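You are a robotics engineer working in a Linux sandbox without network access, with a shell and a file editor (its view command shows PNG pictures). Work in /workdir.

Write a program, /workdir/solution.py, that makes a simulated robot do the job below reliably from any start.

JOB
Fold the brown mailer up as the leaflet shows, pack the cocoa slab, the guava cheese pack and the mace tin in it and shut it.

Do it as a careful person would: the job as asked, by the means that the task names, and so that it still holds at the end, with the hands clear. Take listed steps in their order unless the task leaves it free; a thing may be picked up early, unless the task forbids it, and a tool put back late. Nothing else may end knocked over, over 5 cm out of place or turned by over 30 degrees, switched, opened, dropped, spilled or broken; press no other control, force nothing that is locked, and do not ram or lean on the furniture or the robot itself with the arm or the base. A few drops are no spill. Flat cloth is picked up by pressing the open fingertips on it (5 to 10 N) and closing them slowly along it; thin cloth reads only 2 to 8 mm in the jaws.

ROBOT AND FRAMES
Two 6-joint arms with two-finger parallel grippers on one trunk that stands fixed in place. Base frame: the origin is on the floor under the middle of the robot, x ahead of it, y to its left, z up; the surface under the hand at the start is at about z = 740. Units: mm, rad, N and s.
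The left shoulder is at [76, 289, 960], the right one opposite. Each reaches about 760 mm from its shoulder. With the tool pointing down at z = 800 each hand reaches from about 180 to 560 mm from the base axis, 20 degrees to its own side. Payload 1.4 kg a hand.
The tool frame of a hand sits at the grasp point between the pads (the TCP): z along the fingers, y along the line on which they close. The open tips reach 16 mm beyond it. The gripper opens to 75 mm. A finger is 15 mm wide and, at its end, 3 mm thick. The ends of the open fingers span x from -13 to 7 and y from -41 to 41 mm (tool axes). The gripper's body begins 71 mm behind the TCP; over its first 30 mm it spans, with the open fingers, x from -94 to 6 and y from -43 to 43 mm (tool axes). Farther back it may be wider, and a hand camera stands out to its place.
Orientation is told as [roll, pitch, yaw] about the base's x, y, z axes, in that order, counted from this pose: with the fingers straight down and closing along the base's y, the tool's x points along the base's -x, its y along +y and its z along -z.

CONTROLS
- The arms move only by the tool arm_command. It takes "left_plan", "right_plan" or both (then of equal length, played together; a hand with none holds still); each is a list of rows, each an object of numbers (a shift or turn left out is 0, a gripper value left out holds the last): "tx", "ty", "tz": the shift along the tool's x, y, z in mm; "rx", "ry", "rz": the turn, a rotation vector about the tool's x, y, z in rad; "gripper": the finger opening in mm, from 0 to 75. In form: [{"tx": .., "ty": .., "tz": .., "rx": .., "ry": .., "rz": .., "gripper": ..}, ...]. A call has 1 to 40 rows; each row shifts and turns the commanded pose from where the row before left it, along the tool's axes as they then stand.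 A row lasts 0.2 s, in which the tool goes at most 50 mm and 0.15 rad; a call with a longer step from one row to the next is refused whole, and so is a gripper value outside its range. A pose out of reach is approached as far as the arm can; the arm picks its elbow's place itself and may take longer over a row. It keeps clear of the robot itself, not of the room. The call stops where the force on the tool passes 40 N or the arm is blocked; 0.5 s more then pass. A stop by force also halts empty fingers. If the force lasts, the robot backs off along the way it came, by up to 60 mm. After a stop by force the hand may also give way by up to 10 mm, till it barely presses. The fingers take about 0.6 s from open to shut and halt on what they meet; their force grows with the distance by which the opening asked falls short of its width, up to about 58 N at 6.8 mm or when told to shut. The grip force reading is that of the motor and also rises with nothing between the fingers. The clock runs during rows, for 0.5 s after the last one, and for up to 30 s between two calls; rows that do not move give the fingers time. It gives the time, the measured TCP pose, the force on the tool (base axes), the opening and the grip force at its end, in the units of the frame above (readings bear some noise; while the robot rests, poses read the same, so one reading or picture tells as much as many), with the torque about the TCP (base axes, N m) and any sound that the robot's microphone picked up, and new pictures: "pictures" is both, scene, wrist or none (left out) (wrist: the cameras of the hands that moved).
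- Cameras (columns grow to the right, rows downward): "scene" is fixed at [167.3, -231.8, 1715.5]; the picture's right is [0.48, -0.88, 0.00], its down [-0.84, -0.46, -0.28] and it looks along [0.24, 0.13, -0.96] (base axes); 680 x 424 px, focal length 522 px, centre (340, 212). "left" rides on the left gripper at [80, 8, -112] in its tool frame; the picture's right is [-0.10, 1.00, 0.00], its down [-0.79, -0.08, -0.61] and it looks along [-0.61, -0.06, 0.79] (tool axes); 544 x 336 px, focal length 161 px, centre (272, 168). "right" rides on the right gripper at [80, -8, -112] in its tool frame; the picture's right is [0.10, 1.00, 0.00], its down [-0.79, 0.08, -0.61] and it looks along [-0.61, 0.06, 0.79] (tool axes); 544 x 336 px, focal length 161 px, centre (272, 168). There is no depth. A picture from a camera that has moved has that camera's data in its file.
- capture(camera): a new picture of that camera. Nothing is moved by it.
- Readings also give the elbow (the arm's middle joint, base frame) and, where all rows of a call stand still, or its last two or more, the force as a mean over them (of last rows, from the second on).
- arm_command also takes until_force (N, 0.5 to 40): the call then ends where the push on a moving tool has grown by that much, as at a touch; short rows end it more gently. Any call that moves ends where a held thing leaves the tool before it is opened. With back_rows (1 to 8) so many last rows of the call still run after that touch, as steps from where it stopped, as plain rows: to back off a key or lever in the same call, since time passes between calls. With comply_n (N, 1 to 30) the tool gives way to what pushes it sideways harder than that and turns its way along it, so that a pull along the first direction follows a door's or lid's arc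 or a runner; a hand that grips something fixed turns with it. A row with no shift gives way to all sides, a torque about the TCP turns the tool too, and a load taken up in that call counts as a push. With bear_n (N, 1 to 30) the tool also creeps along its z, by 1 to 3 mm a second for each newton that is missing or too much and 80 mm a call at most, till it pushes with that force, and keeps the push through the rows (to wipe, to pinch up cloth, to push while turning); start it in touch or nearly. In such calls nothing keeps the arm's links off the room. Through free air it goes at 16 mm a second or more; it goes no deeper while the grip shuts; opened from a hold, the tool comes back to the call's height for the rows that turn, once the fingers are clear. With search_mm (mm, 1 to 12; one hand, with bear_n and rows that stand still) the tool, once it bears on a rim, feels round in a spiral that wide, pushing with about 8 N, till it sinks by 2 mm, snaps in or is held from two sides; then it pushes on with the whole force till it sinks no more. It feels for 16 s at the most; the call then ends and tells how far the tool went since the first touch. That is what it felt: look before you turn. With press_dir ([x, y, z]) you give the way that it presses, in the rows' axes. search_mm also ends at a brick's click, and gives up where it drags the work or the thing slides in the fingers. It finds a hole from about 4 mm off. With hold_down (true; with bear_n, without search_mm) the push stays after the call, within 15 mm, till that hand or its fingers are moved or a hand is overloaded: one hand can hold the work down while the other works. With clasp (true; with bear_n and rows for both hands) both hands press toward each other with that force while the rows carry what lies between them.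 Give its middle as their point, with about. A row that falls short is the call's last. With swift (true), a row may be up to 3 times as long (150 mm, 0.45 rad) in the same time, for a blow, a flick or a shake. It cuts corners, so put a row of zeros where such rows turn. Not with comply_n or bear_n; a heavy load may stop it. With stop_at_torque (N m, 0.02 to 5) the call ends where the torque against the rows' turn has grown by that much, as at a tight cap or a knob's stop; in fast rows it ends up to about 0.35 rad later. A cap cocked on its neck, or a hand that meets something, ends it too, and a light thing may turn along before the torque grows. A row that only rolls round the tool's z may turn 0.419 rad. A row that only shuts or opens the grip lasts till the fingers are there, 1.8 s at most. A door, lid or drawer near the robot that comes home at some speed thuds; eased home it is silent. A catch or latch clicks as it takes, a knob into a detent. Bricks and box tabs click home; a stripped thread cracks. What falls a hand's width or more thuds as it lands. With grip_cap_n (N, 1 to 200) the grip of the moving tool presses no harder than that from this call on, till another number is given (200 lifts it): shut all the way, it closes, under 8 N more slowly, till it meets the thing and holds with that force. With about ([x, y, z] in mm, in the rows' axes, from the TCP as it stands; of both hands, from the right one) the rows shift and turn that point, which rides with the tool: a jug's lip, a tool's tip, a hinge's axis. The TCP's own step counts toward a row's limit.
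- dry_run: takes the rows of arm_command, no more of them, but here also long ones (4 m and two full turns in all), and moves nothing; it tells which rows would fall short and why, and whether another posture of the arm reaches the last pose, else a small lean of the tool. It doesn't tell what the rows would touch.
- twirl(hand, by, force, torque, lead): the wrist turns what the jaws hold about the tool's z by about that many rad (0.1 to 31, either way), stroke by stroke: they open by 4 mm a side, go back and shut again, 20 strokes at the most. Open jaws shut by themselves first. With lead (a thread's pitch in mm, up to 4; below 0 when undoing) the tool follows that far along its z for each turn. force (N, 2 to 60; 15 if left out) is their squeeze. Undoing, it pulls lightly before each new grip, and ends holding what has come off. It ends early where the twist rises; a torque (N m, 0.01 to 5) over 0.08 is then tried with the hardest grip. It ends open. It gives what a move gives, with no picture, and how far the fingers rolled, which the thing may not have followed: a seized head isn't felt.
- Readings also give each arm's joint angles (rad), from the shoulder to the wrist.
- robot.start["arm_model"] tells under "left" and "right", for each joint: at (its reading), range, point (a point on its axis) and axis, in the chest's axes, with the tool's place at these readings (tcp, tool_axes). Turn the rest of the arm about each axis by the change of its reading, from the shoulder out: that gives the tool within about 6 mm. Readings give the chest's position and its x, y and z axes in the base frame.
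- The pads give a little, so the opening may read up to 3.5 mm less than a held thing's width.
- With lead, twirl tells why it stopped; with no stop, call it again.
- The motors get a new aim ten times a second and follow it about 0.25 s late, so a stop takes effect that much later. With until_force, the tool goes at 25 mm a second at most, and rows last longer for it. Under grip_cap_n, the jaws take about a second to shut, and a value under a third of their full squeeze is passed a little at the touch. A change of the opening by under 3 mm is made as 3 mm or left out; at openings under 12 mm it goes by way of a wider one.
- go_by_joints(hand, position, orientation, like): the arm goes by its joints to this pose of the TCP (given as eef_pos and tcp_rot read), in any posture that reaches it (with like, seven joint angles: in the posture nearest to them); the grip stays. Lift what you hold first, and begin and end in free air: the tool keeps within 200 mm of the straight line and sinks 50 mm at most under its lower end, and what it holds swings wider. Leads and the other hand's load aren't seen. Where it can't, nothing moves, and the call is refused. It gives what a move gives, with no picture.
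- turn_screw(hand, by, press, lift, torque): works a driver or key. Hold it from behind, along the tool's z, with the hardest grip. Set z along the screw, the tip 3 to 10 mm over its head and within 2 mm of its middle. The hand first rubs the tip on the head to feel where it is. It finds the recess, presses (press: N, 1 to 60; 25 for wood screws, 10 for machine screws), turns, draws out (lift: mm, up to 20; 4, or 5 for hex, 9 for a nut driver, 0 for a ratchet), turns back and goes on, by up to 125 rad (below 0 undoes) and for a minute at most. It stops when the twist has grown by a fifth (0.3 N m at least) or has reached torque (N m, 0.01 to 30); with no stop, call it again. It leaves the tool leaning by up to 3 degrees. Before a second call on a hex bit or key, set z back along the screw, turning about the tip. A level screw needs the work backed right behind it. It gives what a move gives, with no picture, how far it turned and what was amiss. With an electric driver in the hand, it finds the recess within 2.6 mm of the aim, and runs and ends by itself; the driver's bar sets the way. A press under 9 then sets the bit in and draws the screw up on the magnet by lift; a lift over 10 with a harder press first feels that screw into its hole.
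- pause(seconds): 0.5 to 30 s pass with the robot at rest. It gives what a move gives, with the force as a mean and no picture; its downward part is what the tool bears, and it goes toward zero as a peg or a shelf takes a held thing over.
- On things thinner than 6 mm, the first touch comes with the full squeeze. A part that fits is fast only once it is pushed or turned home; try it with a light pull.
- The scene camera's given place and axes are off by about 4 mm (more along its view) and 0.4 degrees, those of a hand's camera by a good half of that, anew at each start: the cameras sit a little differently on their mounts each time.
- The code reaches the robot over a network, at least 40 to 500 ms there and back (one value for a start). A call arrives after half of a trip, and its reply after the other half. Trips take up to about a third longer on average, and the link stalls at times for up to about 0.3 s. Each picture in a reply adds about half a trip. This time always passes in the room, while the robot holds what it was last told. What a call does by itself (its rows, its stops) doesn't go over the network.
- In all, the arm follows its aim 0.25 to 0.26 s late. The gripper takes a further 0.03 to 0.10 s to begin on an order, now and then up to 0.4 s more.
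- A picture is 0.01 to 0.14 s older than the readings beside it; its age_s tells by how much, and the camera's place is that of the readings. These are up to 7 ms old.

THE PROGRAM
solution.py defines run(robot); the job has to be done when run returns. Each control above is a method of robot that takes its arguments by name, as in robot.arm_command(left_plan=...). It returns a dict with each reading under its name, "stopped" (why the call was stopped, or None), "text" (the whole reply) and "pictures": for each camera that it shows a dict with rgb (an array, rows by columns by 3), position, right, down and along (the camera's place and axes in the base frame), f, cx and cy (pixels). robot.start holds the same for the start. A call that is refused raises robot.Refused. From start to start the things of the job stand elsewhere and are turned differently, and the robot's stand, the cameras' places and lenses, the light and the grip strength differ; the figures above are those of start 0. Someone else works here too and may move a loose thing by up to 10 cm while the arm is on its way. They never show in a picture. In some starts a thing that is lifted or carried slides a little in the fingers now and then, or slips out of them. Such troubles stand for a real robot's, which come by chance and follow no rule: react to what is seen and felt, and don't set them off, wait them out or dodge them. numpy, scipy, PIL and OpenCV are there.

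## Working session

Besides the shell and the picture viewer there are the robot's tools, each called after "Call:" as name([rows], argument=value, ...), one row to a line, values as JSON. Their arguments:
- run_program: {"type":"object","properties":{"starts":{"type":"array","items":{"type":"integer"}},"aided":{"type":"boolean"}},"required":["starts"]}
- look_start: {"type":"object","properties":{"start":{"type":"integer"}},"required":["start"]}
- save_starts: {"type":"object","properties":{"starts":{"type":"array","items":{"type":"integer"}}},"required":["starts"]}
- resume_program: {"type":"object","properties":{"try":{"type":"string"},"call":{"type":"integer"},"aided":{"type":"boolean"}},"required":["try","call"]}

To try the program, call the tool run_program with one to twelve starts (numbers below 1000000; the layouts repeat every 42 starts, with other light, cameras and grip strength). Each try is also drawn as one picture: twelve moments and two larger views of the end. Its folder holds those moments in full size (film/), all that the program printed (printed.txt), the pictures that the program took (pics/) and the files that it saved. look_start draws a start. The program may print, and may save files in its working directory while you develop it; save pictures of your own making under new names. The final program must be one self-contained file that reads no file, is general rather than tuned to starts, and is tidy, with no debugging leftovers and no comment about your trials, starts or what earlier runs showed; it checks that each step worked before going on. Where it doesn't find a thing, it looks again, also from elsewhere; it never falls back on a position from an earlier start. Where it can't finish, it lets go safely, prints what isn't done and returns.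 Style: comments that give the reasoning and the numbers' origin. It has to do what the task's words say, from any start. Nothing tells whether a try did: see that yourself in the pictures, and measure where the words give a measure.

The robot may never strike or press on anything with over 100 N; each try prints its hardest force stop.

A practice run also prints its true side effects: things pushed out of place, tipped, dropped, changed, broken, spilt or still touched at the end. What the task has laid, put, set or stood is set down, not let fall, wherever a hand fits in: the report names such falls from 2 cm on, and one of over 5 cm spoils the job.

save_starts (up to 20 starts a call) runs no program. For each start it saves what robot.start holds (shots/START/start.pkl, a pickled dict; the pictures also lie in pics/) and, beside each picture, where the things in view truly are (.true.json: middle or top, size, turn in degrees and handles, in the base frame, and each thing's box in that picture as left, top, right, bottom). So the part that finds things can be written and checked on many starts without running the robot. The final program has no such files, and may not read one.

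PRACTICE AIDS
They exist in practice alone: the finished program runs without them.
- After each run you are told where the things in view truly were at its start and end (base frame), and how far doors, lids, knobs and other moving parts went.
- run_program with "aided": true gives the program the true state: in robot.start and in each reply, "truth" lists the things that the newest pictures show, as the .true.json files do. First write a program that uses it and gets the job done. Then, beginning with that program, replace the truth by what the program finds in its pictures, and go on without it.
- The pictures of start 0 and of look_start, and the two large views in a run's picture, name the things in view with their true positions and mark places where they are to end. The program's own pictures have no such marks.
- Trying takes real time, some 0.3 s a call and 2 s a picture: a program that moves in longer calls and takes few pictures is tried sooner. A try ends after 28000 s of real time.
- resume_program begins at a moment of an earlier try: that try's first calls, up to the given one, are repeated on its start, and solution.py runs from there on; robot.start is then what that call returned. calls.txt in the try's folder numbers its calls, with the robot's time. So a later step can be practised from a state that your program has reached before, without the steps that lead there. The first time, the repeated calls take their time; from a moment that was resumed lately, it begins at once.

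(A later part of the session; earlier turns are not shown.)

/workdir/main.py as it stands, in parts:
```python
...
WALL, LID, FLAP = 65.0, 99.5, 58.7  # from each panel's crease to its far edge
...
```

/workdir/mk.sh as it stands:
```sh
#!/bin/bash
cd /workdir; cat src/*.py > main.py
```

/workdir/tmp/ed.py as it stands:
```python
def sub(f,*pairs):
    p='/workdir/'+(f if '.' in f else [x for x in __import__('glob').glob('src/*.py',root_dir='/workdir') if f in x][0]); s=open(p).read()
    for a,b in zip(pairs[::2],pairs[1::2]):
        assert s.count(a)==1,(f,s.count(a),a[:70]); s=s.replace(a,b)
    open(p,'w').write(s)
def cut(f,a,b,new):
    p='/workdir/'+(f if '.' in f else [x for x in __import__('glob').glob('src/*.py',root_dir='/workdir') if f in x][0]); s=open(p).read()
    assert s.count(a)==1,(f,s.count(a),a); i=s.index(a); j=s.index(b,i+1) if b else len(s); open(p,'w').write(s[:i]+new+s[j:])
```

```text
truly, at the end (base frame, mm): mace tin middle [409.0, 1.0, 783.0], turned -87.0 degrees; brown mailer left wall top middle [412.0, 77.0, 807.0], turned to 88.7 degrees (shut 90.0, open 0.0); brown mailer right wall top middle [413.0, -83.0, 807.0], turned to 89.8 degrees (shut 90.0, open 0.0); brown mailer left outer wall middle [412.0, 81.0, 774.0], turned to 89.6 degrees (shut 90.0, open 0.0); brown mailer right front ear middle [383.0, -83.0, 773.0], turned to 89.4 degrees (shut 90.0, open 0.0); brown mailer right outer wall middle [413.0, -87.0, 774.0], turned to 89.6 degrees (shut 90.0, open 0.0); brown mailer left inner wall middle [412.0, 73.0, 775.0], turned to 90.7 degrees (shut 90.0, open 0.0); brown mailer left lid wing middle [413.0, 67.0, 781.0], turned to 95.4 degrees (shut 90.0, open 0.0); brown mailer right inner wall middle [413.0, -79.0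, 775.0], turned to 89.6 degrees (shut 90.0, open 0.0); brown mailer lid middle [412.0, -3.0, 804.0], turned to 91.5 degrees (shut 90.0, open 0.0); brown mailer front wall middle [360.0, -3.0, 774.0], turned to 89.2 degrees (shut 90.0, open 0.0); brown mailer tuck flap middle [363.0, -3.0, 773.0], turned to 88.1 degrees (shut 90.0, open 0.0); brown mailer back wall middle [463.0, -3.0, 774.0], turned to 91.2 degrees (shut 90.0, open 0.0)
truly, parts that move: brown mailer lid turns from 90 (shut) to 0 (open) degrees: -0 at the start, -8.8 to 91.5 on the way, 91.5 at the end; brown mailer tuck flap turns from 90 (shut) to 0 (open) degrees: -0 at the start, -0.7 to 122.8 on the way, 88.1 at the end; brown mailer left lid wing turns from 90 (shut) to 0 (open) degrees: 0 at the start, 0 to 172 on the way, 95.4 at the end; brown mailer back wall turns from 90 (shut) to 0 (open) degrees: -0 at the start, -0 to 148.9 on the way, 91.2 at the end; brown mailer right lid wing turns from 90 (shut) to 0 (open) degrees: 0 at the start, 0 to 172 on the way, 95.2 at the end; brown mailer left back ear turns from 90 (shut) to 0 (open) degrees: 0 at the start, -30.3 to 156.9 on the way, 89.5 at the end; brown mailer right back ear turns from 90 (shut) to 0 (open) degrees: 0 at the start, -30.3 to 172 on the way, 89.5 at the end; brown mailer left outer wall turns from 90 (shut) to 0 (open) degrees: -0 at the start, -0 to 90.4 on the way, 89.6 at the end
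The mailer is folded, packed and shut.

start 227: the program ran to its end; ended at 1209 s after 491 calls; force stops 0; side effects: none; picture: runs/099_start227/film.png
truly, at the start (base frame, mm): brown mailer middle [465.0, -12.0, 741.0], turned 110.0 degrees; cocoa slab middle [260.0, 277.0, 748.0], turned 129.0 degrees; brown mailer inside top [461.0, -14.0, 743.0], turned 110.0 degrees; guava cheese pack middle [307.0, 136.0, 748.0], turned 61.0 degrees; mace tin middle [533.0, -421.0, 748.0], turned -3.0 degrees; brown mailer right back ear middle [353.0, 57.0, 741.0], turned to 0.0 degrees (shut 90.0, open 0.0); brown mailer right lid wing middle [277.0, 22.0, 741.0], turned to 0.0 degrees (shut 90.0, open 0.0); brown mailer right wall top middle [414.0, 131.0, 741.0], turned to -0.0 degrees (shut 90.0, open 0.0); brown mailer right outer wall middle [426.0, 97.0, 741.0], turned to -0.0 degrees (shut 90.0, open 0.0); brown mailer right inner wall middle [403.0, 164.0, 741.0], turned to -0.0 degrees (shut 90.0, open 0.0); brown mailer back wall middle [386.0, -41.0, 741.0], turned to -0.0 degrees (shut 90.0, open 0.0); brown mailer lid middle [308.0, -68.0, 741.0], turned to -0.0 degrees (shut 90.0, open 0.0); brown mailer tuck flap middle [234.0, -95.0, 741.0], turned to -0.0 degrees (shut 90.0, open 0.0); brown mailer right front ear middle [509.0, 112.0, 741.0], turned to -0.0 degrees (shut 90.0, open 0.0); brown mailer left lid wing middle [341.0, -158.0, 741.0], turned to 0.0 degrees (shut 90.0, open 0.0); brown mailer front wall middle [544.0, 16.0, 741.0], turned to 0.0 degrees (shut 90.0, open 0.0)
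truly, at the end (base frame, mm): mace tin middle [392.0, -7.0, 783.0], turned 90.0 degrees; brown mailer right wall top middle [389.0, -87.0, 807.0], turned to 89.3 degrees (shut 90.0, open 0.0); brown mailer left wall top middle [391.0, 73.0, 807.0], turned to 89.3 degrees (shut 90.0, open 0.0); brown mailer right outer wall middle [389.0, -90.0, 774.0], turned to 89.6 degrees (shut 90.0, open 0.0); brown mailer left outer wall middle [391.0, 77.0, 774.0], turned to 89.6 degrees (shut 90.0, open 0.0); brown mailer right front ear middle [360.0, -87.0, 773.0], turned to 89.4 degrees (shut 90.0, open 0.0); brown mailer right inner wall middle [389.0, -83.0, 775.0], turned to 90.0 degrees (shut 90.0, open 0.0); brown mailer left inner wall middle [391.0, 69.0, 775.0], turned to 90.1 degrees (shut 90.0, open 0.0); brown mailer right lid wing middle [391.0, -76.0, 781.0], turned to 96.6 degrees (shut 90.0, open 0.0); brown mailer left lid wing middle [393.0, 62.0, 781.0], turned to 96.9 degrees (shut 90.0, open 0.0); brown mailer lid middle [390.0, -7.0, 804.0], turned to 91.5 degrees (shut 90.0, open 0.0); brown mailer front wall middle [338.0, -6.0, 774.0], turned to 89.2 degrees (shut 90.0, open 0.0); brown mailer tuck flap middle [341.0, -6.0, 773.0], turned to 88.1 degrees (shut 90.0, open 0.0); brown mailer back wall middle [441.0, -8.0, 774.0], turned to 91.2 degrees (shut 90.0, open 0.0)
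truly, parts that move: brown mailer right back ear turns from 90 (shut) to 0 (open) degrees: 0 at the start, -43 to 153.7 on the way, 89.4 at the end; brown mailer right lid wing turns from 90 (shut) to 0 (open) degrees: 0 at the start, 0 to 172 on the way, 96.6 at the end; brown mailer right wall top turns from 90 (shut) to 0 (open) degrees: -0 at the start, -0 to 99.2 on the way, 89.3 at the end; brown mailer right outer wall turns from 90 (shut) to 0 (open) degrees: -0 at the start, -0 to 90.4 on the way, 89.6 at the end; brown mailer right inner wall turns from 90 (shut) to 0 (open) degrees: -0 at the start, -0 to 111.3 on the way, 90 at the end; brown mailer back wall turns from 90 (shut) to 0 (open) degrees: -0 at the start, -0 to 152 on the way, 91.2 at the end; brown mailer lid turns from 90 (shut) to 0 (open) degrees: -0 at the start, -9.3 to 91.5 on the way, 91.5 at the end; brown mailer tuck flap turns from 90 (shut) to 0 (open) degrees: -0 at the start, -1.4 to 115.4 on the way, 88.1 at the end
The mailer is folded, packed and shut.

start 234: the program ran to its end; ended at 1059 s after 484 calls; force stops 0; side effects: none; picture: runs/099_start234/film.png
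truly, at the start (base frame, mm): brown mailer middle [461.0, 53.0, 741.0], turned -164.0 degrees; cocoa slab middle [394.0, 343.0, 748.0], turned -167.0 degrees; brown mailer inside top [462.0, 49.0, 743.0], turned -164.0 degrees; guava cheese pack middle [367.0, 231.0, 748.0], turned -40.0 degrees; mace tin middle [391.0, -247.0, 748.0], turned -155.0 degrees; brown mailer right inner wall middle [281.0, 1.0, 741.0], turned to -0.0 degrees (shut 90.0, open 0.0); brown mailer right wall top middle [315.0, 10.0, 741.0], turned to -0.0 degrees (shut 90.0, open 0.0); brown mailer right outer wall middle [349.0, 20.0, 741.0], turned to -0.0 degrees (shut 90.0, open 0.0); brown mailer right back ear middle [385.0, -55.0, 741.0], turned to 0.0 degrees (shut 90.0, open 0.0); brown mailer front wall middle [438.0, 133.0, 741.0], turned to 0.0 degrees (shut 90.0, open 0.0); brown mailer right lid wing middle [415.0, -134.0, 741.0], turned to 0.0 degrees (shut 90.0, open 0.0); brown mailer right front ear middle [339.0, 103.0, 741.0], turned to -0.0 degrees (shut 90.0, open 0.0); brown mailer left front ear middle [536.0, 160.0, 741.0], turned to -0.0 degrees (shut 90.0, open 0.0); brown mailer back wall middle [484.0, -28.0, 741.0], turned to -0.0 degrees (shut 90.0, open 0.0); brown mailer lid middle [507.0, -107.0, 741.0], turned to -0.0 degrees (shut 90.0, open 0.0); brown mailer left outer wall middle [572.0, 85.0, 741.0], turned to -0.0 degrees (shut 90.0, open 0.0)
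truly, at the end (base frame, mm): mace tin middle [388.0, 7.0, 783.0], turned -90.0 degrees; brown mailer left wall top middle [387.0, 90.0, 807.0], turned to 88.6 degrees (shut 90.0, open 0.0); brown mailer right wall top middle [386.0, -71.0, 807.0], turned to 88.4 degrees (shut 90.0, open 0.0); brown mailer left outer wall middle [387.0, 93.0, 774.0], turned to 89.6 degrees (shut 90.0, open 0.0); brown mailer left inner wall middle [387.0, 86.0, 775.0], turned to 90.7 degrees (shut 90.0, open 0.0); brown mailer left lid wing middle [388.0, 80.0, 780.0], turned to 94.9 degrees (shut 90.0, open 0.0); brown mailer right outer wall middle [386.0, -74.0, 774.0], turned to 89.6 degrees (shut 90.0, open 0.0); brown mailer right front ear middle [357.0, -70.0, 773.0], turned to 89.4 degrees (shut 90.0, open 0.0); brown mailer right inner wall middle [386.0, -67.0, 775.0], turned to 91.0 degrees (shut 90.0, open 0.0); brown mailer right lid wing middle [388.0, -60.0, 780.0], turned to 94.9 degrees (shut 90.0, open 0.0); brown mailer lid middle [387.0, 10.0, 804.0], turned to 91.5 degrees (shut 90.0, open 0.0); brown mailer front wall middle [334.0, 10.0, 774.0], turned to 89.2 degrees (shut 90.0, open 0.0); brown mailer tuck flap middle [337.0, 10.0, 773.0], turned to 88.1 degrees (shut 90.0, open 0.0); brown mailer back wall middle [437.0, 9.0, 774.0], turned to 91.2 degrees (shut 90.0, open 0.0)
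truly, parts that move: brown mailer right inner wall turns from 90 (shut) to 0 (open) degrees: -0 at the start, -0 to 110.6 on the way, 91 at the end; brown mailer right wall top turns from 90 (shut) to 0 (open) degrees: -0 at the start, -0 to 98.6 on the way, 88.4 at the end; brown mailer right outer wall turns from 90 (shut) to 0 (open) degrees: -0 at the start, -0 to 90.4 on the way, 89.6 at the end; brown mailer right back ear turns from 90 (shut) to 0 (open) degrees: 0 at the start, -32.7 to 169 on the way, 89.5 at the end; brown mailer front wall turns from 90 (shut) to 0 (open) degrees: 0 at the start, 0 to 156 on the way, 89.2 at the end; brown mailer right lid wing turns from 90 (shut) to 0 (open) degrees: 0 at the start, 0 to 172 on the way, 94.9 at the end; brown mailer right front ear turns from 90 (shut) to 0 (open) degrees: -0 at the start, -61.8 to 142.1 on the way, 89.4 at the end; brown mailer left front ear turns from 90 (shut) to 0 (open) degrees: -0 at the start, -61.8 to 139.5 on the way, 89.4 at the end
The mailer is folded, packed and shut.

start 237: the program ran to its end; ended at 1003 s after 448 calls; force stops 0; side effects: none; picture: runs/099_start237/film.png
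truly, at the start (base frame, mm): brown mailer middle [442.0, -290.0, 741.0], turned -1.0 degrees; cocoa slab middle [497.0, 97.0, 748.0], turned 116.0 degrees; brown mailer inside top [443.0, -286.0, 743.0], turned -1.0 degrees; guava cheese pack middle [391.0, 94.0, 748.0], turned -70.0 degrees; mace tin middle [360.0, -536.0, 748.0], turned 147.0 degrees; brown mailer left lid wing middle [348.0, -123.0, 741.0], turned to 0.0 degrees (shut 90.0, open 0.0); brown mailer left front ear middle [339.0, -372.0, 741.0], turned to -0.0 degrees (shut 90.0, open 0.0); brown mailer tuck flap middle [445.0, -45.0, 741.0], turned to -0.0 degrees (shut 90.0, open 0.0); brown mailer left outer wall middle [326.0, -289.0, 741.0], turned to -0.0 degrees (shut 90.0, open 0.0); brown mailer left wall top middle [291.0, -289.0, 741.0], turned to -0.0 degrees (shut 90.0, open 0.0); brown mailer front wall middle [442.0, -374.0, 741.0], turned to 0.0 degrees (shut 90.0, open 0.0); brown mailer left inner wall middle [256.0, -288.0, 741.0], turned to -0.0 degrees (shut 90.0, open 0.0); brown mailer left back ear middle [341.0, -207.0, 741.0], turned to 0.0 degrees (shut 90.0, open 0.0); brown mailer lid middle [444.0, -124.0, 741.0], turned to -0.0 degrees (shut 90.0, open 0.0); brown mailer back wall middle [443.0, -206.0, 741.0], turned to -0.0 degrees (shut 90.0, open 0.0); brown mailer right front ear middle [544.0, -374.0, 741.0], turned to -0.0 degrees (shut 90.0, open 0.0)
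truly, at the end (base frame, mm): brown mailer middle [391.0, 0.0, 741.0], turned -91.0 degrees; mace tin middle [395.0, 0.0, 783.0], turned -92.0 degrees; brown mailer left wall top middle [392.0, 80.0, 807.0], turned to 88.5 degrees (shut 90.0, open 0.0); brown mailer right wall top middle [389.0, -80.0, 807.0], turned to 88.0 degrees (shut 90.0, open 0.0); brown mailer left outer wall middle [392.0, 83.0, 774.0], turned to 89.6 degrees (shut 90.0, open 0.0); brown mailer left inner wall middle [392.0, 76.0, 775.0], turned to 90.9 degrees (shut 90.0, open 0.0); brown mailer right outer wall middle [389.0, -84.0, 774.0], turned to 89.6 degrees (shut 90.0, open 0.0); brown mailer left lid wing middle [394.0, 70.0, 780.0], turned to 94.2 degrees (shut 90.0, open 0.0); brown mailer right front ear middle [360.0, -80.0, 773.0], turned to 89.4 degrees (shut 90.0, open 0.0); brown mailer right inner wall middle [389.0, -77.0, 775.0], turned to 91.4 degrees (shut 90.0, open 0.0); brown mailer lid middle [391.0, 0.0, 804.0], turned to 91.5 degrees (shut 90.0, open 0.0); brown mailer front wall middle [339.0, 1.0, 774.0], turned to 89.2 degrees (shut 90.0, open 0.0); brown mailer tuck flap middle [342.0, 1.0, 773.0], turned to 88.1 degrees (shut 90.0, open 0.0); brown mailer back wall middle [442.0, -1.0, 774.0], turned to 91.1 degrees (shut 90.0, open 0.0)
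truly, parts that move: brown mailer left lid wing turns from 90 (shut) to 0 (open) degrees: 0 at the start, 0 to 170.7 on the way, 94.2 at the end; brown mailer left front ear turns from 90 (shut) to 0 (open) degrees: -0 at the start, -56.7 to 139 on the way, 89.4 at the end; brown mailer tuck flap turns from 90 (shut) to 0 (open) degrees: -0 at the start, -0.8 to 122.7 on the way, 88.1 at the end; brown mailer left outer wall turns from 90 (shut) to 0 (open) degrees: -0 at the start, -0 to 90.4 on the way, 89.6 at the end; brown mailer left wall top turns from 90 (shut) to 0 (open) degrees: -0 at the start, -0 to 98.5 on the way, 88.5 at the end; brown mailer front wall turns from 90 (shut) to 0 (open) degrees: 0 at the start, 0 to 154.4 on the way, 89.2 at the end; brown mailer left inner wall turns from 90 (shut) to 0 (open) degrees: -0 at the start, -0 to 110 on the way, 90.9 at the end; brown mailer left back ear turns from 90 (shut) to 0 (open) degrees: 0 at the start, -42.3 to 155.3 on the way, 89.5 at the end
The mailer is folded, packed and shut.

start 239: the program ran to its end; ended at 1152 s after 458 calls; force stops 0; side effects: none; picture: runs/099_start239/film.png
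truly, at the start (base frame, mm): brown mailer middle [369.0, -175.0, 741.0], turned -32.0 degrees; cocoa slab middle [345.0, 351.0, 748.0], turned 69.0 degrees; brown mailer inside top [371.0, -172.0, 743.0], turned -32.0 degrees; guava cheese pack middle [394.0, 158.0, 748.0], turned -59.0 degrees; mace tin middle [324.0, -364.0, 748.0], turned 143.0 degrees; brown mailer front wall middle [325.0, -246.0, 741.0], turned to 0.0 degrees (shut 90.0, open 0.0); brown mailer left lid wing middle [376.0, 16.0, 741.0], turned to 0.0 degrees (shut 90.0, open 0.0); brown mailer left front ear middle [238.0, -191.0, 741.0], turned to -0.0 degrees (shut 90.0, open 0.0); brown mailer right front ear middle [412.0, -300.0, 741.0], turned to -0.0 degrees (shut 90.0, open 0.0); brown mailer left back ear middle [326.0, -51.0, 741.0], turned to 0.0 degrees (shut 90.0, open 0.0); brown mailer left outer wall middle [271.0, -114.0, 741.0], turned to -0.0 degrees (shut 90.0, open 0.0); brown mailer right outer wall middle [467.0, -237.0, 741.0], turned to -0.0 degrees (shut 90.0, open 0.0); brown mailer back wall middle [414.0, -104.0, 741.0], turned to -0.0 degrees (shut 90.0, open 0.0); brown mailer left wall top middle [240.0, -95.0, 741.0], turned to -0.0 degrees (shut 90.0, open 0.0); brown mailer lid middle [457.0, -34.0, 741.0], turned to -0.0 degrees (shut 90.0, open 0.0); brown mailer right wall top middle [498.0, -256.0, 741.0], turned to -0.0 degrees (shut 90.0, open 0.0)
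truly, at the end (base frame, mm): mace tin middle [385.0, -5.0, 783.0], turned -88.0 degrees; brown mailer right wall top middle [391.0, -81.0, 807.0], turned to 90.2 degrees (shut 90.0, open 0.0); brown mailer left wall top middle [384.0, 79.0, 807.0], turned to 89.9 degrees (shut 90.0, open 0.0); brown mailer right outer wall middle [391.0, -85.0, 774.0], turned to 89.6 degrees (shut 90.0, open 0.0); brown mailer right front ear middle [361.0, -82.0, 773.0], turned to 89.4 degrees (shut 90.0, open 0.0); brown mailer left outer wall middle [383.0, 82.0, 774.0], turned to 89.6 degrees (shut 90.0, open 0.0); brown mailer right inner wall middle [390.0, -77.0, 775.0], turned to 89.1 degrees (shut 90.0, open 0.0); brown mailer left inner wall middle [384.0, 75.0, 775.0], turned to 89.5 degrees (shut 90.0, open 0.0); brown mailer left lid wing middle [386.0, 68.0, 781.0], turned to 96.7 degrees (shut 90.0, open 0.0); brown mailer lid middle [387.0, -1.0, 804.0], turned to 91.5 degrees (shut 90.0, open 0.0); brown mailer front wall middle [335.0, -3.0, 774.0], turned to 89.2 degrees (shut 90.0, open 0.0); brown mailer tuck flap middle [338.0, -3.0, 773.0], turned to 88.1 degrees (shut 90.0, open 0.0); brown mailer back wall middle [438.0, 1.0, 774.0], turned to 91.2 degrees (shut 90.0, open 0.0)
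truly, parts that move: brown mailer front wall turns from 90 (shut) to 0 (open) degrees: 0 at the start, 0 to 153 on the way, 89.2 at the end; brown mailer left lid wing turns from 90 (shut) to 0 (open) degrees: 0 at the start, 0 to 172 on the way, 96.7 at the end; brown mailer left front ear turns from 90 (shut) to 0 (open) degrees: -0 at the start, -51.9 to 142.2 on the way, 89.4 at the end; brown mailer right front ear turns from 90 (shut) to 0 (open) degrees: -0 at the start, -51.9 to 138.3 on the way, 89.4 at the end; brown mailer left back ear turns from 90 (shut) to 0 (open) degrees: 0 at the start, -52.6 to 169 on the way, 89.5 at the end; brown mailer left outer wall turns from 90 (shut) to 0 (open) degrees: -0 at the start, -0 to 90.4 on the way, 89.6 at the end; brown mailer right outer wall turns from 90 (shut) to 0 (open) degrees: -0 at the start, -0 to 90.4 on the way, 89.6 at the end; brown mailer back wall turns from 90 (shut) to 0 (open) degrees: -0 at the start, -0 to 154.5 on the way, 91.2 at the end
The mailer is folded, packed and shut.

start 241: the program ran to its end; ended at 1066 s after 486 calls; force stops 0; side effects: none; picture: runs/099_start241/film.png
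truly, at the start (base frame, mm): brown mailer middle [406.0, 39.0, 741.0], turned 59.0 degrees; cocoa slab middle [612.0, 264.0, 748.0], turned 161.0 degrees; brown mailer inside top [403.0, 41.0, 743.0], turned 59.0 degrees; guava cheese pack middle [476.0, 429.0, 748.0], turned -19.0 degrees; mace tin middle [454.0, -241.0, 748.0], turned -107.0 degrees; brown mailer right lid wing middle [314.0, 207.0, 741.0], turned to 0.0 degrees (shut 90.0, open 0.0); brown mailer right back ear middle [389.0, 169.0, 741.0], turned to 0.0 degrees (shut 90.0, open 0.0); brown mailer left back ear middle [282.0, -6.0, 741.0], turned to 0.0 degrees (shut 90.0, open 0.0); brown mailer left wall top middle [327.0, -91.0, 741.0], turned to -0.0 degrees (shut 90.0, open 0.0); brown mailer left outer wall middle [346.0, -60.0, 741.0], turned to -0.0 degrees (shut 90.0, open 0.0); brown mailer left inner wall middle [309.0, -121.0, 741.0], turned to -0.0 degrees (shut 90.0, open 0.0); brown mailer left lid wing middle [215.0, 43.0, 741.0], turned to 0.0 degrees (shut 90.0, open 0.0); brown mailer right outer wall middle [467.0, 138.0, 741.0], turned to -0.0 degrees (shut 90.0, open 0.0); brown mailer right wall top middle [485.0, 168.0, 741.0], turned to -0.0 degrees (shut 90.0, open 0.0); brown mailer lid middle [264.0, 125.0, 741.0], turned to -0.0 degrees (shut 90.0, open 0.0); brown mailer back wall middle [335.0, 82.0, 741.0], turned to -0.0 degrees (shut 90.0, open 0.0)
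truly, at the end (base frame, mm): mace tin middle [383.0, 2.0, 783.0], turned -85.0 degrees; brown mailer left wall top middle [377.0, 84.0, 806.0], turned to 90.5 degrees (shut 90.0, open 0.0); brown mailer right wall top middle [384.0, -76.0, 807.0], turned to 87.6 degrees (shut 90.0, open 0.0); brown mailer left outer wall middle [377.0, 88.0, 774.0], turned to 89.6 degrees (shut 90.0, open 0.0); brown mailer left inner wall middle [377.0, 81.0, 775.0], turned to 88.9 degrees (shut 90.0, open 0.0); brown mailer left lid wing middle [379.0, 74.0, 781.0], turned to 95.3 degrees (shut 90.0, open 0.0); brown mailer right outer wall middle [384.0, -79.0, 774.0], turned to 89.6 degrees (shut 90.0, open 0.0); brown mailer right front ear middle [355.0, -77.0, 773.0], turned to 89.4 degrees (shut 90.0, open 0.0); brown mailer right inner wall middle [384.0, -72.0, 775.0], turned to 91.7 degrees (shut 90.0, open 0.0); brown mailer lid middle [381.0, 4.0, 804.0], turned to 91.5 degrees (shut 90.0, open 0.0); brown mailer tuck flap middle [332.0, 2.0, 773.0], turned to 88.1 degrees (shut 90.0, open 0.0); brown mailer front wall middle [329.0, 2.0, 774.0], turned to 89.2 degrees (shut 90.0, open 0.0); brown mailer back wall middle [431.0, 7.0, 774.0], turned to 91.2 degrees (shut 90.0, open 0.0)
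truly, parts that move: brown mailer right lid wing turns from 90 (shut) to 0 (open) degrees: 0 at the start, 0 to 172 on the way, 95.2 at the end; brown mailer right back ear turns from 90 (shut) to 0 (open) degrees: 0 at the start, -35.5 to 165.2 on the way, 89.4 at the end; brown mailer left back ear turns from 90 (shut) to 0 (open) degrees: 0 at the start, -35.5 to 160.4 on the way, 89.5 at the end; brown mailer left wall top turns from 90 (shut) to 0 (open) degrees: -0 at the start, -0 to 98.7 on the way, 90.5 at the end; brown mailer left outer wall turns from 90 (shut) to 0 (open) degrees: -0 at the start, -0 to 90.4 on the way, 89.6 at the end; brown mailer left inner wall turns from 90 (shut) to 0 (open) degrees: -0 at the start, -0 to 110.9 on the way, 88.9 at the end; brown mailer left lid wing turns from 90 (shut) to 0 (open) degrees: 0 at the start, 0 to 172 on the way, 95.3 at the end; brown mailer right outer wall turns from 90 (shut) to 0 (open) degrees: -0 at the start, -0 to 90.4 on the way, 89.6 at the end
The mailer is folded, packed and shut.

start 242: the program ran to its end; ended at 957 s after 437 calls; force stops 0; side effects: none; picture: runs/099_start242/film.png
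truly, at the start (base frame, mm): brown mailer middle [238.0, -37.0, 741.0], turned -89.0 degrees; cocoa slab middle [351.0, 344.0, 748.0], turned -121.0 degrees; brown mailer inside top [242.0, -37.0, 743.0], turned -89.0 degrees; guava cheese pack middle [456.0, 206.0, 748.0], turned 8.0 degrees; mace tin middle [448.0, -280.0, 748.0], turned 57.0 degrees; brown mailer right back ear middle [322.0, -139.0, 741.0], turned to 0.0 degrees (shut 90.0, open 0.0); brown mailer back wall middle [322.0, -36.0, 741.0], turned to -0.0 degrees (shut 90.0, open 0.0); brown mailer right lid wing middle [405.0, -131.0, 741.0], turned to 0.0 degrees (shut 90.0, open 0.0); brown mailer right outer wall middle [239.0, -153.0, 741.0], turned to -0.0 degrees (shut 90.0, open 0.0); brown mailer lid middle [404.0, -35.0, 741.0], turned to -0.0 degrees (shut 90.0, open 0.0); brown mailer left back ear middle [319.0, 67.0, 741.0], turned to 0.0 degrees (shut 90.0, open 0.0); brown mailer left lid wing middle [403.0, 61.0, 741.0], turned to 0.0 degrees (shut 90.0, open 0.0); brown mailer left inner wall middle [236.0, 150.0, 741.0], turned to -0.0 degrees (shut 90.0, open 0.0); brown mailer right wall top middle [240.0, -189.0, 741.0], turned to -0.0 degrees (shut 90.0, open 0.0); brown mailer left wall top middle [236.0, 115.0, 741.0], turned to -0.0 degrees (shut 90.0, open 0.0); brown mailer left outer wall middle [236.0, 79.0, 741.0], turned to -0.0 degrees (shut 90.0, open 0.0)
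truly, at the end (base frame, mm): brown mailer middle [394.0, 9.0, 741.0], turned -89.0 degrees; mace tin middle [394.0, 13.0, 783.0], turned 91.0 degrees; brown mailer left wall top middle [393.0, 89.0, 807.0], turned to 87.8 degrees (shut 90.0, open 0.0); brown mailer right wall top middle [395.0, -72.0, 807.0], turned to 87.7 degrees (shut 90.0, open 0.0); brown mailer left outer wall middle [393.0, 92.0, 774.0], turned to 89.6 degrees (shut 90.0, open 0.0); brown mailer left inner wall middle [393.0, 85.0, 775.0], turned to 91.6 degrees (shut 90.0, open 0.0); brown mailer left lid wing middle [395.0, 78.0, 781.0], turned to 95.3 degrees (shut 90.0, open 0.0); brown mailer right outer wall middle [395.0, -75.0, 774.0], turned to 89.6 degrees (shut 90.0, open 0.0); brown mailer right front ear middle [366.0, -72.0, 773.0], turned to 89.4 degrees (shut 90.0, open 0.0); brown mailer right inner wall middle [395.0, -68.0, 775.0], turned to 91.7 degrees (shut 90.0, open 0.0); brown mailer lid middle [394.0, 9.0, 804.0], turned to 91.5 degrees (shut 90.0, open 0.0); brown mailer front wall middle [342.0, 8.0, 774.0], turned to 89.2 degrees (shut 90.0, open 0.0); brown mailer tuck flap middle [345.0, 8.0, 773.0], turned to 88.1 degrees (shut 90.0, open 0.0); brown mailer back wall middle [445.0, 9.0, 774.0], turned to 91.2 degrees (shut 90.0, open 0.0); leaflet middle [741.0, -118.0, 873.0], turned -109.0 degrees
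truly, parts that move: brown mailer right back ear turns from 90 (shut) to 0 (open) degrees: 0 at the start, -44.9 to 167.7 on the way, 89.5 at the end; brown mailer back wall turns from 90 (shut) to 0 (open) degrees: -0 at the start, -0 to 152.4 on the way, 91.2 at the end; brown mailer right lid wing turns from 90 (shut) to 0 (open) degrees: 0 at the start, 0 to 172 on the way, 95.3 at the end; brown mailer right outer wall turns from 90 (shut) to 0 (open) degrees: -0 at the start, -0 to 90.4 on the way, 89.6 at the end; brown mailer lid turns from 90 (shut) to 0 (open) degrees: -0 at the start, -9.5 to 91.5 on the way, 91.5 at the end; brown mailer left back ear turns from 90 (shut) to 0 (open) degrees: 0 at the start, -44.9 to 157.8 on the way, 89.5 at the end; brown mailer left lid wing turns from 90 (shut) to 0 (open) degrees: 0 at the start, 0 to 172 on the way, 95.3 at the end; brown mailer left inner wall turns from 90 (shut) to 0 (open) degrees: -0 at the start, -0 to 110.7 on the way, 91.6 at the end
The mailer is folded, packed and shut.
```

```bash
cd /workdir && ls runs/099_start246 runs/099_start246/film; sed -n 1,4p runs/099_start246/calls.txt | cut -c1-260; for d in runs/099_start*; do echo $d $(grep -ci thud $d/calls.txt) $(grep -ci "left the tool" $d/calls.txt) $(grep -ci "stop" $d/calls.txt) "$(cat $d/printed.txt | head -3)"; done; grep -n "FLAP\b\|truth" solution.py
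```

```text
runs/099_start246:
calls.txt
film
film.png
pics
printed.txt
solution.py

runs/099_start246/film:
00_0s.png
01_39s.png
02_81s.png
03_108s.png
04_156s.png
05_226s.png
06_339s.png
07_483s.png
08_698s.png
09_820s.png
10_963s.png
11_1074s.png
1 1.8 s arm_command
2 3.1 s arm_command
3 3.4 s capture
4 3.7 s capture
runs/099_start222 0 0 0 The mailer is folded, packed and shut.
runs/099_start223 0 0 0 The mailer is folded, packed and shut.
runs/099_start224 0 0 0 The mailer is folded, packed and shut.
runs/099_start226 0 0 0 The mailer is folded, packed and shut.
runs/099_start227 0 0 0 The mailer is folded, packed and shut.
runs/099_start229 0 0 0 The mailer is folded, packed and shut.
runs/099_start234 0 0 0 The mailer is folded, packed and shut.
runs/099_start237 0 0 0 The mailer is folded, packed and shut.
runs/099_start239 0 0 0 The mailer is folded, packed and shut.
runs/099_start241 0 0 0 The mailer is folded, packed and shut.
runs/099_start242 0 0 0 The mailer is folded, packed and shut.
runs/099_start246 0 0 0 The mailer is folded, packed and shut.
93:WALL, LID, FLAP = 65.0, 99.5, 58.7  # from each panel's crease to its far edge
709:    """One arm: what it was told, what it reads, and how far its readings are from the truth."""
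```

View /workdir/runs/099_start246/film.png

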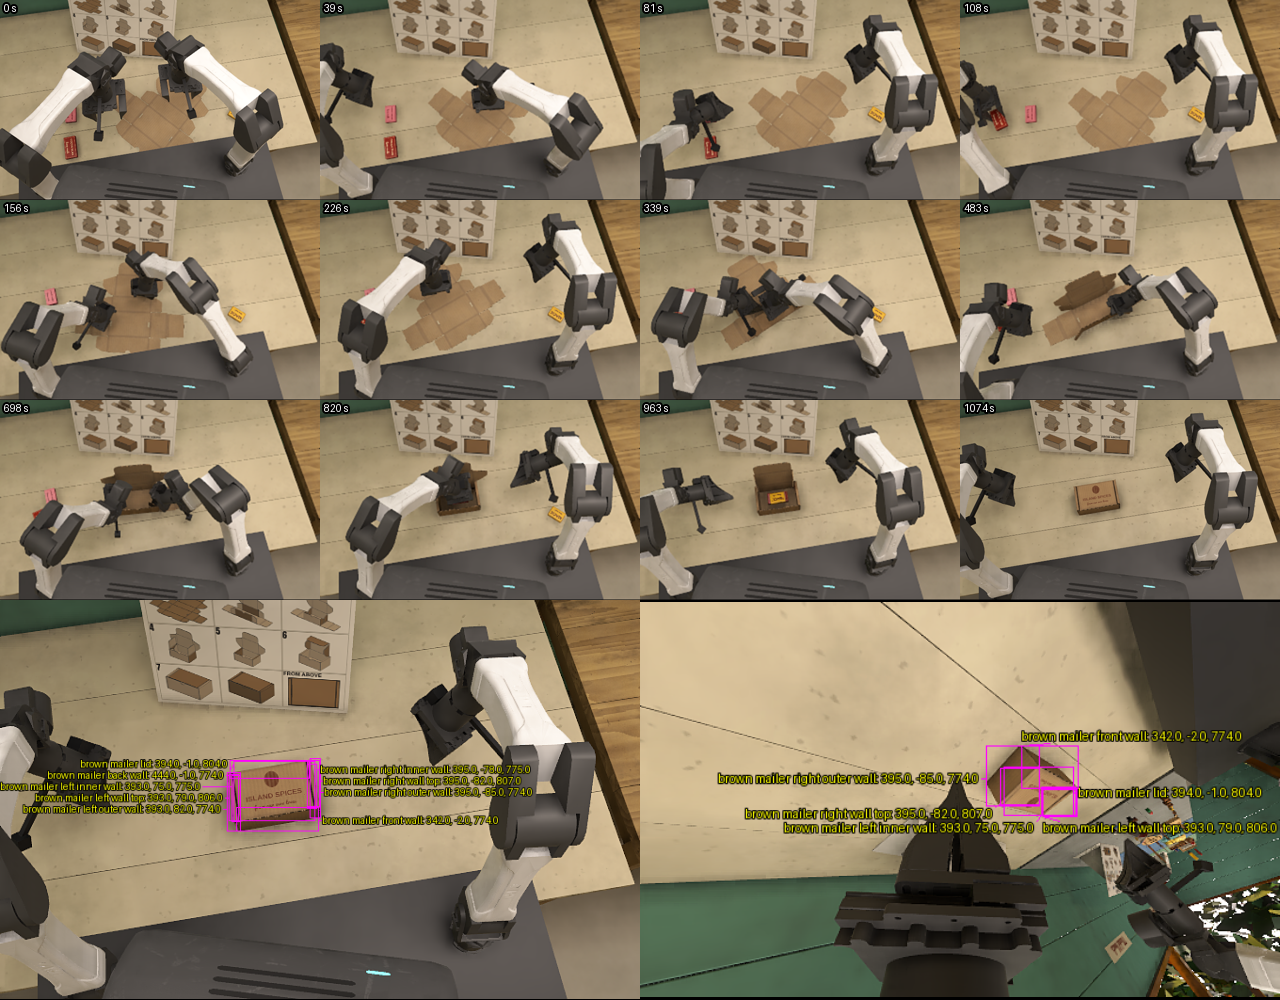

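```bash
cd /workdir && cat > tmp/ends.py <<'EOF'
import sys,glob,cv2,numpy as np
ims=[]
for d in sorted(glob.glob(f'runs/{sys.argv[1]}_start*')):
    im=cv2.resize(cv2.imread(sorted(glob.glob(d+'/film/*.png'))[-1]),(420,262),interpolation=cv2.INTER_AREA)
    cv2.putText(im,d.split('start')[1],(4,20),0,.7,(0,255,255),2); ims.append(im)
while len(ims)%4: ims.append(ims[0]*0)
cv2.imwrite('tmp/ends.png',np.vstack([np.hstack(ims[k:k+4]) for k in range(0,len(ims),4)]))
EOF
python3 tmp/ends.py 099
```

```text
(no output)
```

View /workdir/tmp/ends.png

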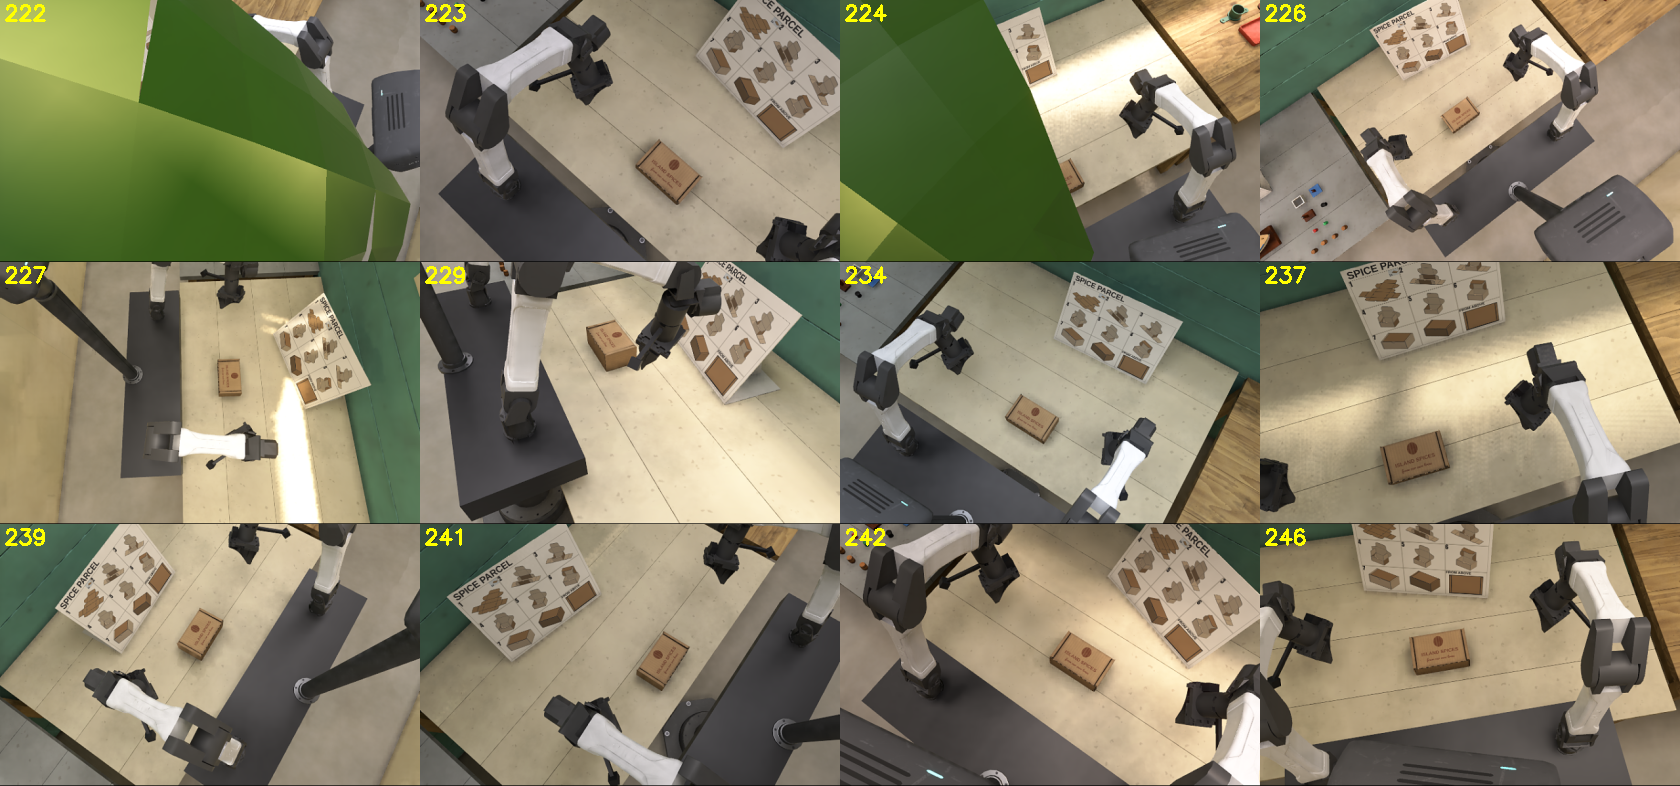

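```bash
cd /workdir && cat > tmp/e99.py <<'EOF'
from ed import *
sub('20_', "WALL, LID, FLAP = 65.0, 99.5, 58.7  # from", "WALL, LID = 65.0, 99.5              # from")
EOF
cd tmp && python3 e99.py && cd .. && ./mk.sh && cp main.py tmp/main_100.py && cp main.py solution.py && python3 -c "import solution" && diff tmp/main_099.py solution.py
```

```text
93c93
< WALL, LID, FLAP = 65.0, 99.5, 58.7  # from each panel's crease to its far edge
---
> WALL, LID = 65.0, 99.5              # from each panel's crease to its far edge
```

Call:
run_program(starts=[504,519,522,526,530,534,538,539,541,542,543,544])

```text
start 504: the program ran to its end; ended at 953 s after 454 calls; force stops 1, the hardest at 40 N; side effects: none; picture: runs/100_start504/film.png
truly, at the start (base frame, mm): brown mailer middle [368.0, -138.0, 741.0], turned -95.0 degrees; cocoa slab middle [374.0, 203.0, 748.0], turned 108.0 degrees; brown mailer inside top [372.0, -138.0, 743.0], turned -95.0 degrees; guava cheese pack middle [599.0, 133.0, 748.0], turned -77.0 degrees; mace tin middle [545.0, -402.0, 748.0], turned 166.0 degrees; brown mailer left front ear middle [295.0, -28.0, 741.0], turned to -0.0 degrees (shut 90.0, open 0.0); brown mailer left wall top middle [381.0, 13.0, 741.0], turned to -0.0 degrees (shut 90.0, open 0.0); brown mailer left inner wall middle [384.0, 48.0, 741.0], turned to -0.0 degrees (shut 90.0, open 0.0); brown mailer left outer wall middle [378.0, -22.0, 741.0], turned to -0.0 degrees (shut 90.0, open 0.0); brown mailer front wall middle [284.0, -130.0, 741.0], turned to 0.0 degrees (shut 90.0, open 0.0); brown mailer right front ear middle [276.0, -233.0, 741.0], turned to -0.0 degrees (shut 90.0, open 0.0); brown mailer right outer wall middle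 [357.0, -253.0, 741.0], turned to -0.0 degrees (shut 90.0, open 0.0); brown mailer right wall top middle [354.0, -289.0, 741.0], turned to -0.0 degrees (shut 90.0, open 0.0); brown mailer back wall middle [451.0, -145.0, 741.0], turned to -0.0 degrees (shut 90.0, open 0.0); brown mailer left back ear middle [459.0, -43.0, 741.0], turned to 0.0 degrees (shut 90.0, open 0.0); brown mailer right back ear middle [441.0, -247.0, 741.0], turned to 0.0 degrees (shut 90.0, open 0.0)
truly, at the end (base frame, mm): mace tin middle [370.0, 10.0, 783.0], turned -93.0 degrees; brown mailer left wall top middle [373.0, 84.0, 806.0], turned to 90.6 degrees (shut 90.0, open 0.0); brown mailer right wall top middle [367.0, -76.0, 806.0], turned to 90.7 degrees (shut 90.0, open 0.0); brown mailer left outer wall middle [373.0, 87.0, 774.0], turned to 89.6 degrees (shut 90.0, open 0.0); brown mailer left inner wall middle [373.0, 80.0, 775.0], turned to 88.7 degrees (shut 90.0, open 0.0); brown mailer right outer wall middle [367.0, -80.0, 774.0], turned to 89.6 degrees (shut 90.0, open 0.0); brown mailer left lid wing middle [374.0, 74.0, 780.0], turned to 94.7 degrees (shut 90.0, open 0.0); brown mailer right front ear middle [337.0, -75.0, 773.0], turned to 89.4 degrees (shut 90.0, open 0.0); brown mailer right inner wall middle [367.0, -72.0, 775.0], turned to 88.6 degrees (shut 90.0, open 0.0); brown mailer lid middle [370.0, 4.0, 804.0], turned to 91.5 degrees (shut 90.0, open 0.0); brown mailer front wall middle [318.0, 6.0, 774.0], turned to 89.2 degrees (shut 90.0, open 0.0); brown mailer tuck flap middle [321.0, 6.0, 773.0], turned to 88.1 degrees (shut 90.0, open 0.0); brown mailer back wall middle [421.0, 2.0, 774.0], turned to 91.2 degrees (shut 90.0, open 0.0)
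truly, parts that move: brown mailer left front ear turns from 90 (shut) to 0 (open) degrees: -0 at the start, -61.6 to 140.4 on the way, 89.4 at the end; brown mailer left wall top turns from 90 (shut) to 0 (open) degrees: -0 at the start, -0.1 to 99 on the way, 90.6 at the end; brown mailer left inner wall turns from 90 (shut) to 0 (open) degrees: -0 at the start, -0 to 110.2 on the way, 88.7 at the end; brown mailer left outer wall turns from 90 (shut) to 0 (open) degrees: -0 at the start, -0 to 90.4 on the way, 89.6 at the end; brown mailer front wall turns from 90 (shut) to 0 (open) degrees: 0 at the start, 0 to 155.9 on the way, 89.2 at the end; brown mailer right front ear turns from 90 (shut) to 0 (open) degrees: -0 at the start, -61.6 to 142.8 on the way, 89.4 at the end; brown mailer right outer wall turns from 90 (shut) to 0 (open) degrees: -0 at the start, -0.1 to 90.4 on the way, 89.6 at the end; brown mailer right wall top turns from 90 (shut) to 0 (open) degrees: -0 at the start, -0 to 98.9 on the way, 90.7 at the end
The mailer is folded, packed and shut.

start 519: the program ran to its end; ended at 1199 s after 525 calls; force stops 0; side effects: none; picture: runs/100_start519/film.png
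truly, at the start (base frame, mm): brown mailer middle [488.0, -63.0, 741.0], turned 77.0 degrees; cocoa slab middle [596.0, 205.0, 748.0], turned 81.0 degrees; brown mailer inside top [484.0, -62.0, 743.0], turned 77.0 degrees; guava cheese pack middle [489.0, 318.0, 748.0], turned 131.0 degrees; mace tin middle [434.0, -361.0, 748.0], turned -128.0 degrees; brown mailer left back ear middle [384.0, -145.0, 741.0], turned to 0.0 degrees (shut 90.0, open 0.0); brown mailer left lid wing middle [304.0, -120.0, 741.0], turned to 0.0 degrees (shut 90.0, open 0.0); brown mailer left wall top middle [454.0, -211.0, 741.0], turned to -0.0 degrees (shut 90.0, open 0.0); brown mailer left outer wall middle [462.0, -176.0, 741.0], turned to -0.0 degrees (shut 90.0, open 0.0); brown mailer left inner wall middle [446.0, -245.0, 741.0], turned to -0.0 degrees (shut 90.0, open 0.0); brown mailer back wall middle [405.0, -44.0, 741.0], turned to -0.0 degrees (shut 90.0, open 0.0); brown mailer lid middle [325.0, -26.0, 741.0], turned to -0.0 degrees (shut 90.0, open 0.0); brown mailer right lid wing middle [347.0, 67.0, 741.0], turned to 0.0 degrees (shut 90.0, open 0.0); brown mailer left front ear middle [545.0, -181.0, 741.0], turned to -0.0 degrees (shut 90.0, open 0.0); brown mailer tuck flap middle [249.0, -9.0, 741.0], turned to -0.0 degrees (shut 90.0, open 0.0); brown mailer right back ear middle [430.0, 55.0, 741.0], turned to 0.0 degrees (shut 90.0, open 0.0)
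truly, at the end (base frame, mm): mace tin middle [389.0, 3.0, 783.0], turned -90.0 degrees; brown mailer left wall top middle [388.0, 81.0, 806.0], turned to 92.0 degrees (shut 90.0, open 0.0); brown mailer left outer wall middle [388.0, 85.0, 774.0], turned to 89.6 degrees (shut 90.0, open 0.0); brown mailer right wall top middle [390.0, -79.0, 807.0], turned to 88.8 degrees (shut 90.0, open 0.0); brown mailer left inner wall middle [388.0, 78.0, 775.0], turned to 87.4 degrees (shut 90.0, open 0.0); brown mailer left lid wing middle [390.0, 70.0, 781.0], turned to 96.7 degrees (shut 90.0, open 0.0); brown mailer right outer wall middle [390.0, -82.0, 774.0], turned to 89.6 degrees (shut 90.0, open 0.0); brown mailer right front ear middle [361.0, -79.0, 773.0], turned to 89.4 degrees (shut 90.0, open 0.0); brown mailer right inner wall middle [390.0, -75.0, 775.0], turned to 90.5 degrees (shut 90.0, open 0.0); brown mailer right lid wing middle [392.0, -68.0, 781.0], turned to 96.4 degrees (shut 90.0, open 0.0); brown mailer lid middle [389.0, 1.0, 804.0], turned to 91.5 degrees (shut 90.0, open 0.0); brown mailer front wall middle [337.0, 1.0, 774.0], turned to 89.2 degrees (shut 90.0, open 0.0); brown mailer tuck flap middle [340.0, 1.0, 773.0], turned to 88.1 degrees (shut 90.0, open 0.0); brown mailer back wall middle [440.0, 2.0, 774.0], turned to 91.1 degrees (shut 90.0, open 0.0)
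truly, parts that move: brown mailer left back ear turns from 90 (shut) to 0 (open) degrees: 0 at the start, -47.2 to 165 on the way, 89.5 at the end; brown mailer left lid wing turns from 90 (shut) to 0 (open) degrees: 0 at the start, 0 to 172 on the way, 96.7 at the end; brown mailer left wall top turns from 90 (shut) to 0 (open) degrees: -0 at the start, -0 to 98.1 on the way, 92 at the end; brown mailer left outer wall turns from 90 (shut) to 0 (open) degrees: -0 at the start, -0 to 90.4 on the way, 89.6 at the end; brown mailer left inner wall turns from 90 (shut) to 0 (open) degrees: -0 at the start, -0 to 110.6 on the way, 87.4 at the end; brown mailer back wall turns from 90 (shut) to 0 (open) degrees: -0 at the start, -0.1 to 153 on the way, 91.1 at the end; brown mailer lid turns from 90 (shut) to 0 (open) degrees: -0 at the start, -9.5 to 91.5 on the way, 91.5 at the end; brown mailer right lid wing turns from 90 (shut) to 0 (open) degrees: 0 at the start, 0 to 172 on the way, 96.4 at the end
The mailer is folded, packed and shut.

start 522: the program ran to its end; ended at 1069 s after 452 calls; force stops 0; side effects: none; picture: runs/100_start522/film.png
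truly, at the start (base frame, mm): brown mailer middle [357.0, -92.0, 741.0], turned -70.0 degrees; cocoa slab middle [353.0, 177.0, 748.0], turned 168.0 degrees; brown mailer inside top [361.0, -91.0, 743.0], turned -70.0 degrees; guava cheese pack middle [473.0, 187.0, 748.0], turned -123.0 degrees; mace tin middle [331.0, -385.0, 748.0], turned -78.0 degrees; brown mailer right front ear middle [316.0, -217.0, 741.0], turned to -0.0 degrees (shut 90.0, open 0.0); brown mailer right outer wall middle [398.0, -201.0, 741.0], turned to -0.0 degrees (shut 90.0, open 0.0); brown mailer right wall top middle [410.0, -235.0, 741.0], turned to -0.0 degrees (shut 90.0, open 0.0); brown mailer right inner wall middle [422.0, -267.0, 741.0], turned to -0.0 degrees (shut 90.0, open 0.0); brown mailer front wall middle [279.0, -121.0, 741.0], turned to 0.0 degrees (shut 90.0, open 0.0); brown mailer right back ear middle [470.0, -160.0, 741.0], turned to 0.0 degrees (shut 90.0, open 0.0); brown mailer back wall middle [436.0, -63.0, 741.0], turned to -0.0 degrees (shut 90.0, open 0.0); brown mailer left front ear middle [244.0, -25.0, 741.0], turned to -0.0 degrees (shut 90.0, open 0.0); brown mailer left outer wall middle [317.0, 17.0, 741.0], turned to -0.0 degrees (shut 90.0, open 0.0); brown mailer right lid wing middle [546.0, -124.0, 741.0], turned to 0.0 degrees (shut 90.0, open 0.0); brown mailer lid middle [513.0, -34.0, 741.0], turned to -0.0 degrees (shut 90.0, open 0.0)
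truly, at the end (base frame, mm): mace tin middle [393.0, 6.0, 783.0], turned 87.0 degrees; brown mailer left wall top middle [396.0, 85.0, 807.0], turned to 89.3 degrees (shut 90.0, open 0.0); brown mailer right wall top middle [389.0, -75.0, 807.0], turned to 89.1 degrees (shut 90.0, open 0.0); brown mailer left outer wall middle [397.0, 88.0, 774.0], turned to 89.6 degrees (shut 90.0, open 0.0); brown mailer left inner wall middle [396.0, 81.0, 775.0], turned to 90.1 degrees (shut 90.0, open 0.0); brown mailer left lid wing middle [398.0, 74.0, 781.0], turned to 96.6 degrees (shut 90.0, open 0.0); brown mailer right outer wall middle [389.0, -79.0, 774.0], turned to 89.6 degrees (shut 90.0, open 0.0); brown mailer right front ear middle [360.0, -74.0, 773.0], turned to 89.4 degrees (shut 90.0, open 0.0); brown mailer right inner wall middle [389.0, -71.0, 775.0], turned to 90.3 degrees (shut 90.0, open 0.0); brown mailer lid middle [393.0, 5.0, 804.0], turned to 91.5 degrees (shut 90.0, open 0.0); brown mailer front wall middle [341.0, 7.0, 774.0], turned to 89.2 degrees (shut 90.0, open 0.0); brown mailer tuck flap middle [344.0, 7.0, 773.0], turned to 88.1 degrees (shut 90.0, open 0.0); brown mailer back wall middle [443.0, 2.0, 774.0], turned to 91.2 degrees (shut 90.0, open 0.0); leaflet middle [780.0, -169.0, 873.0], turned -92.0 degrees
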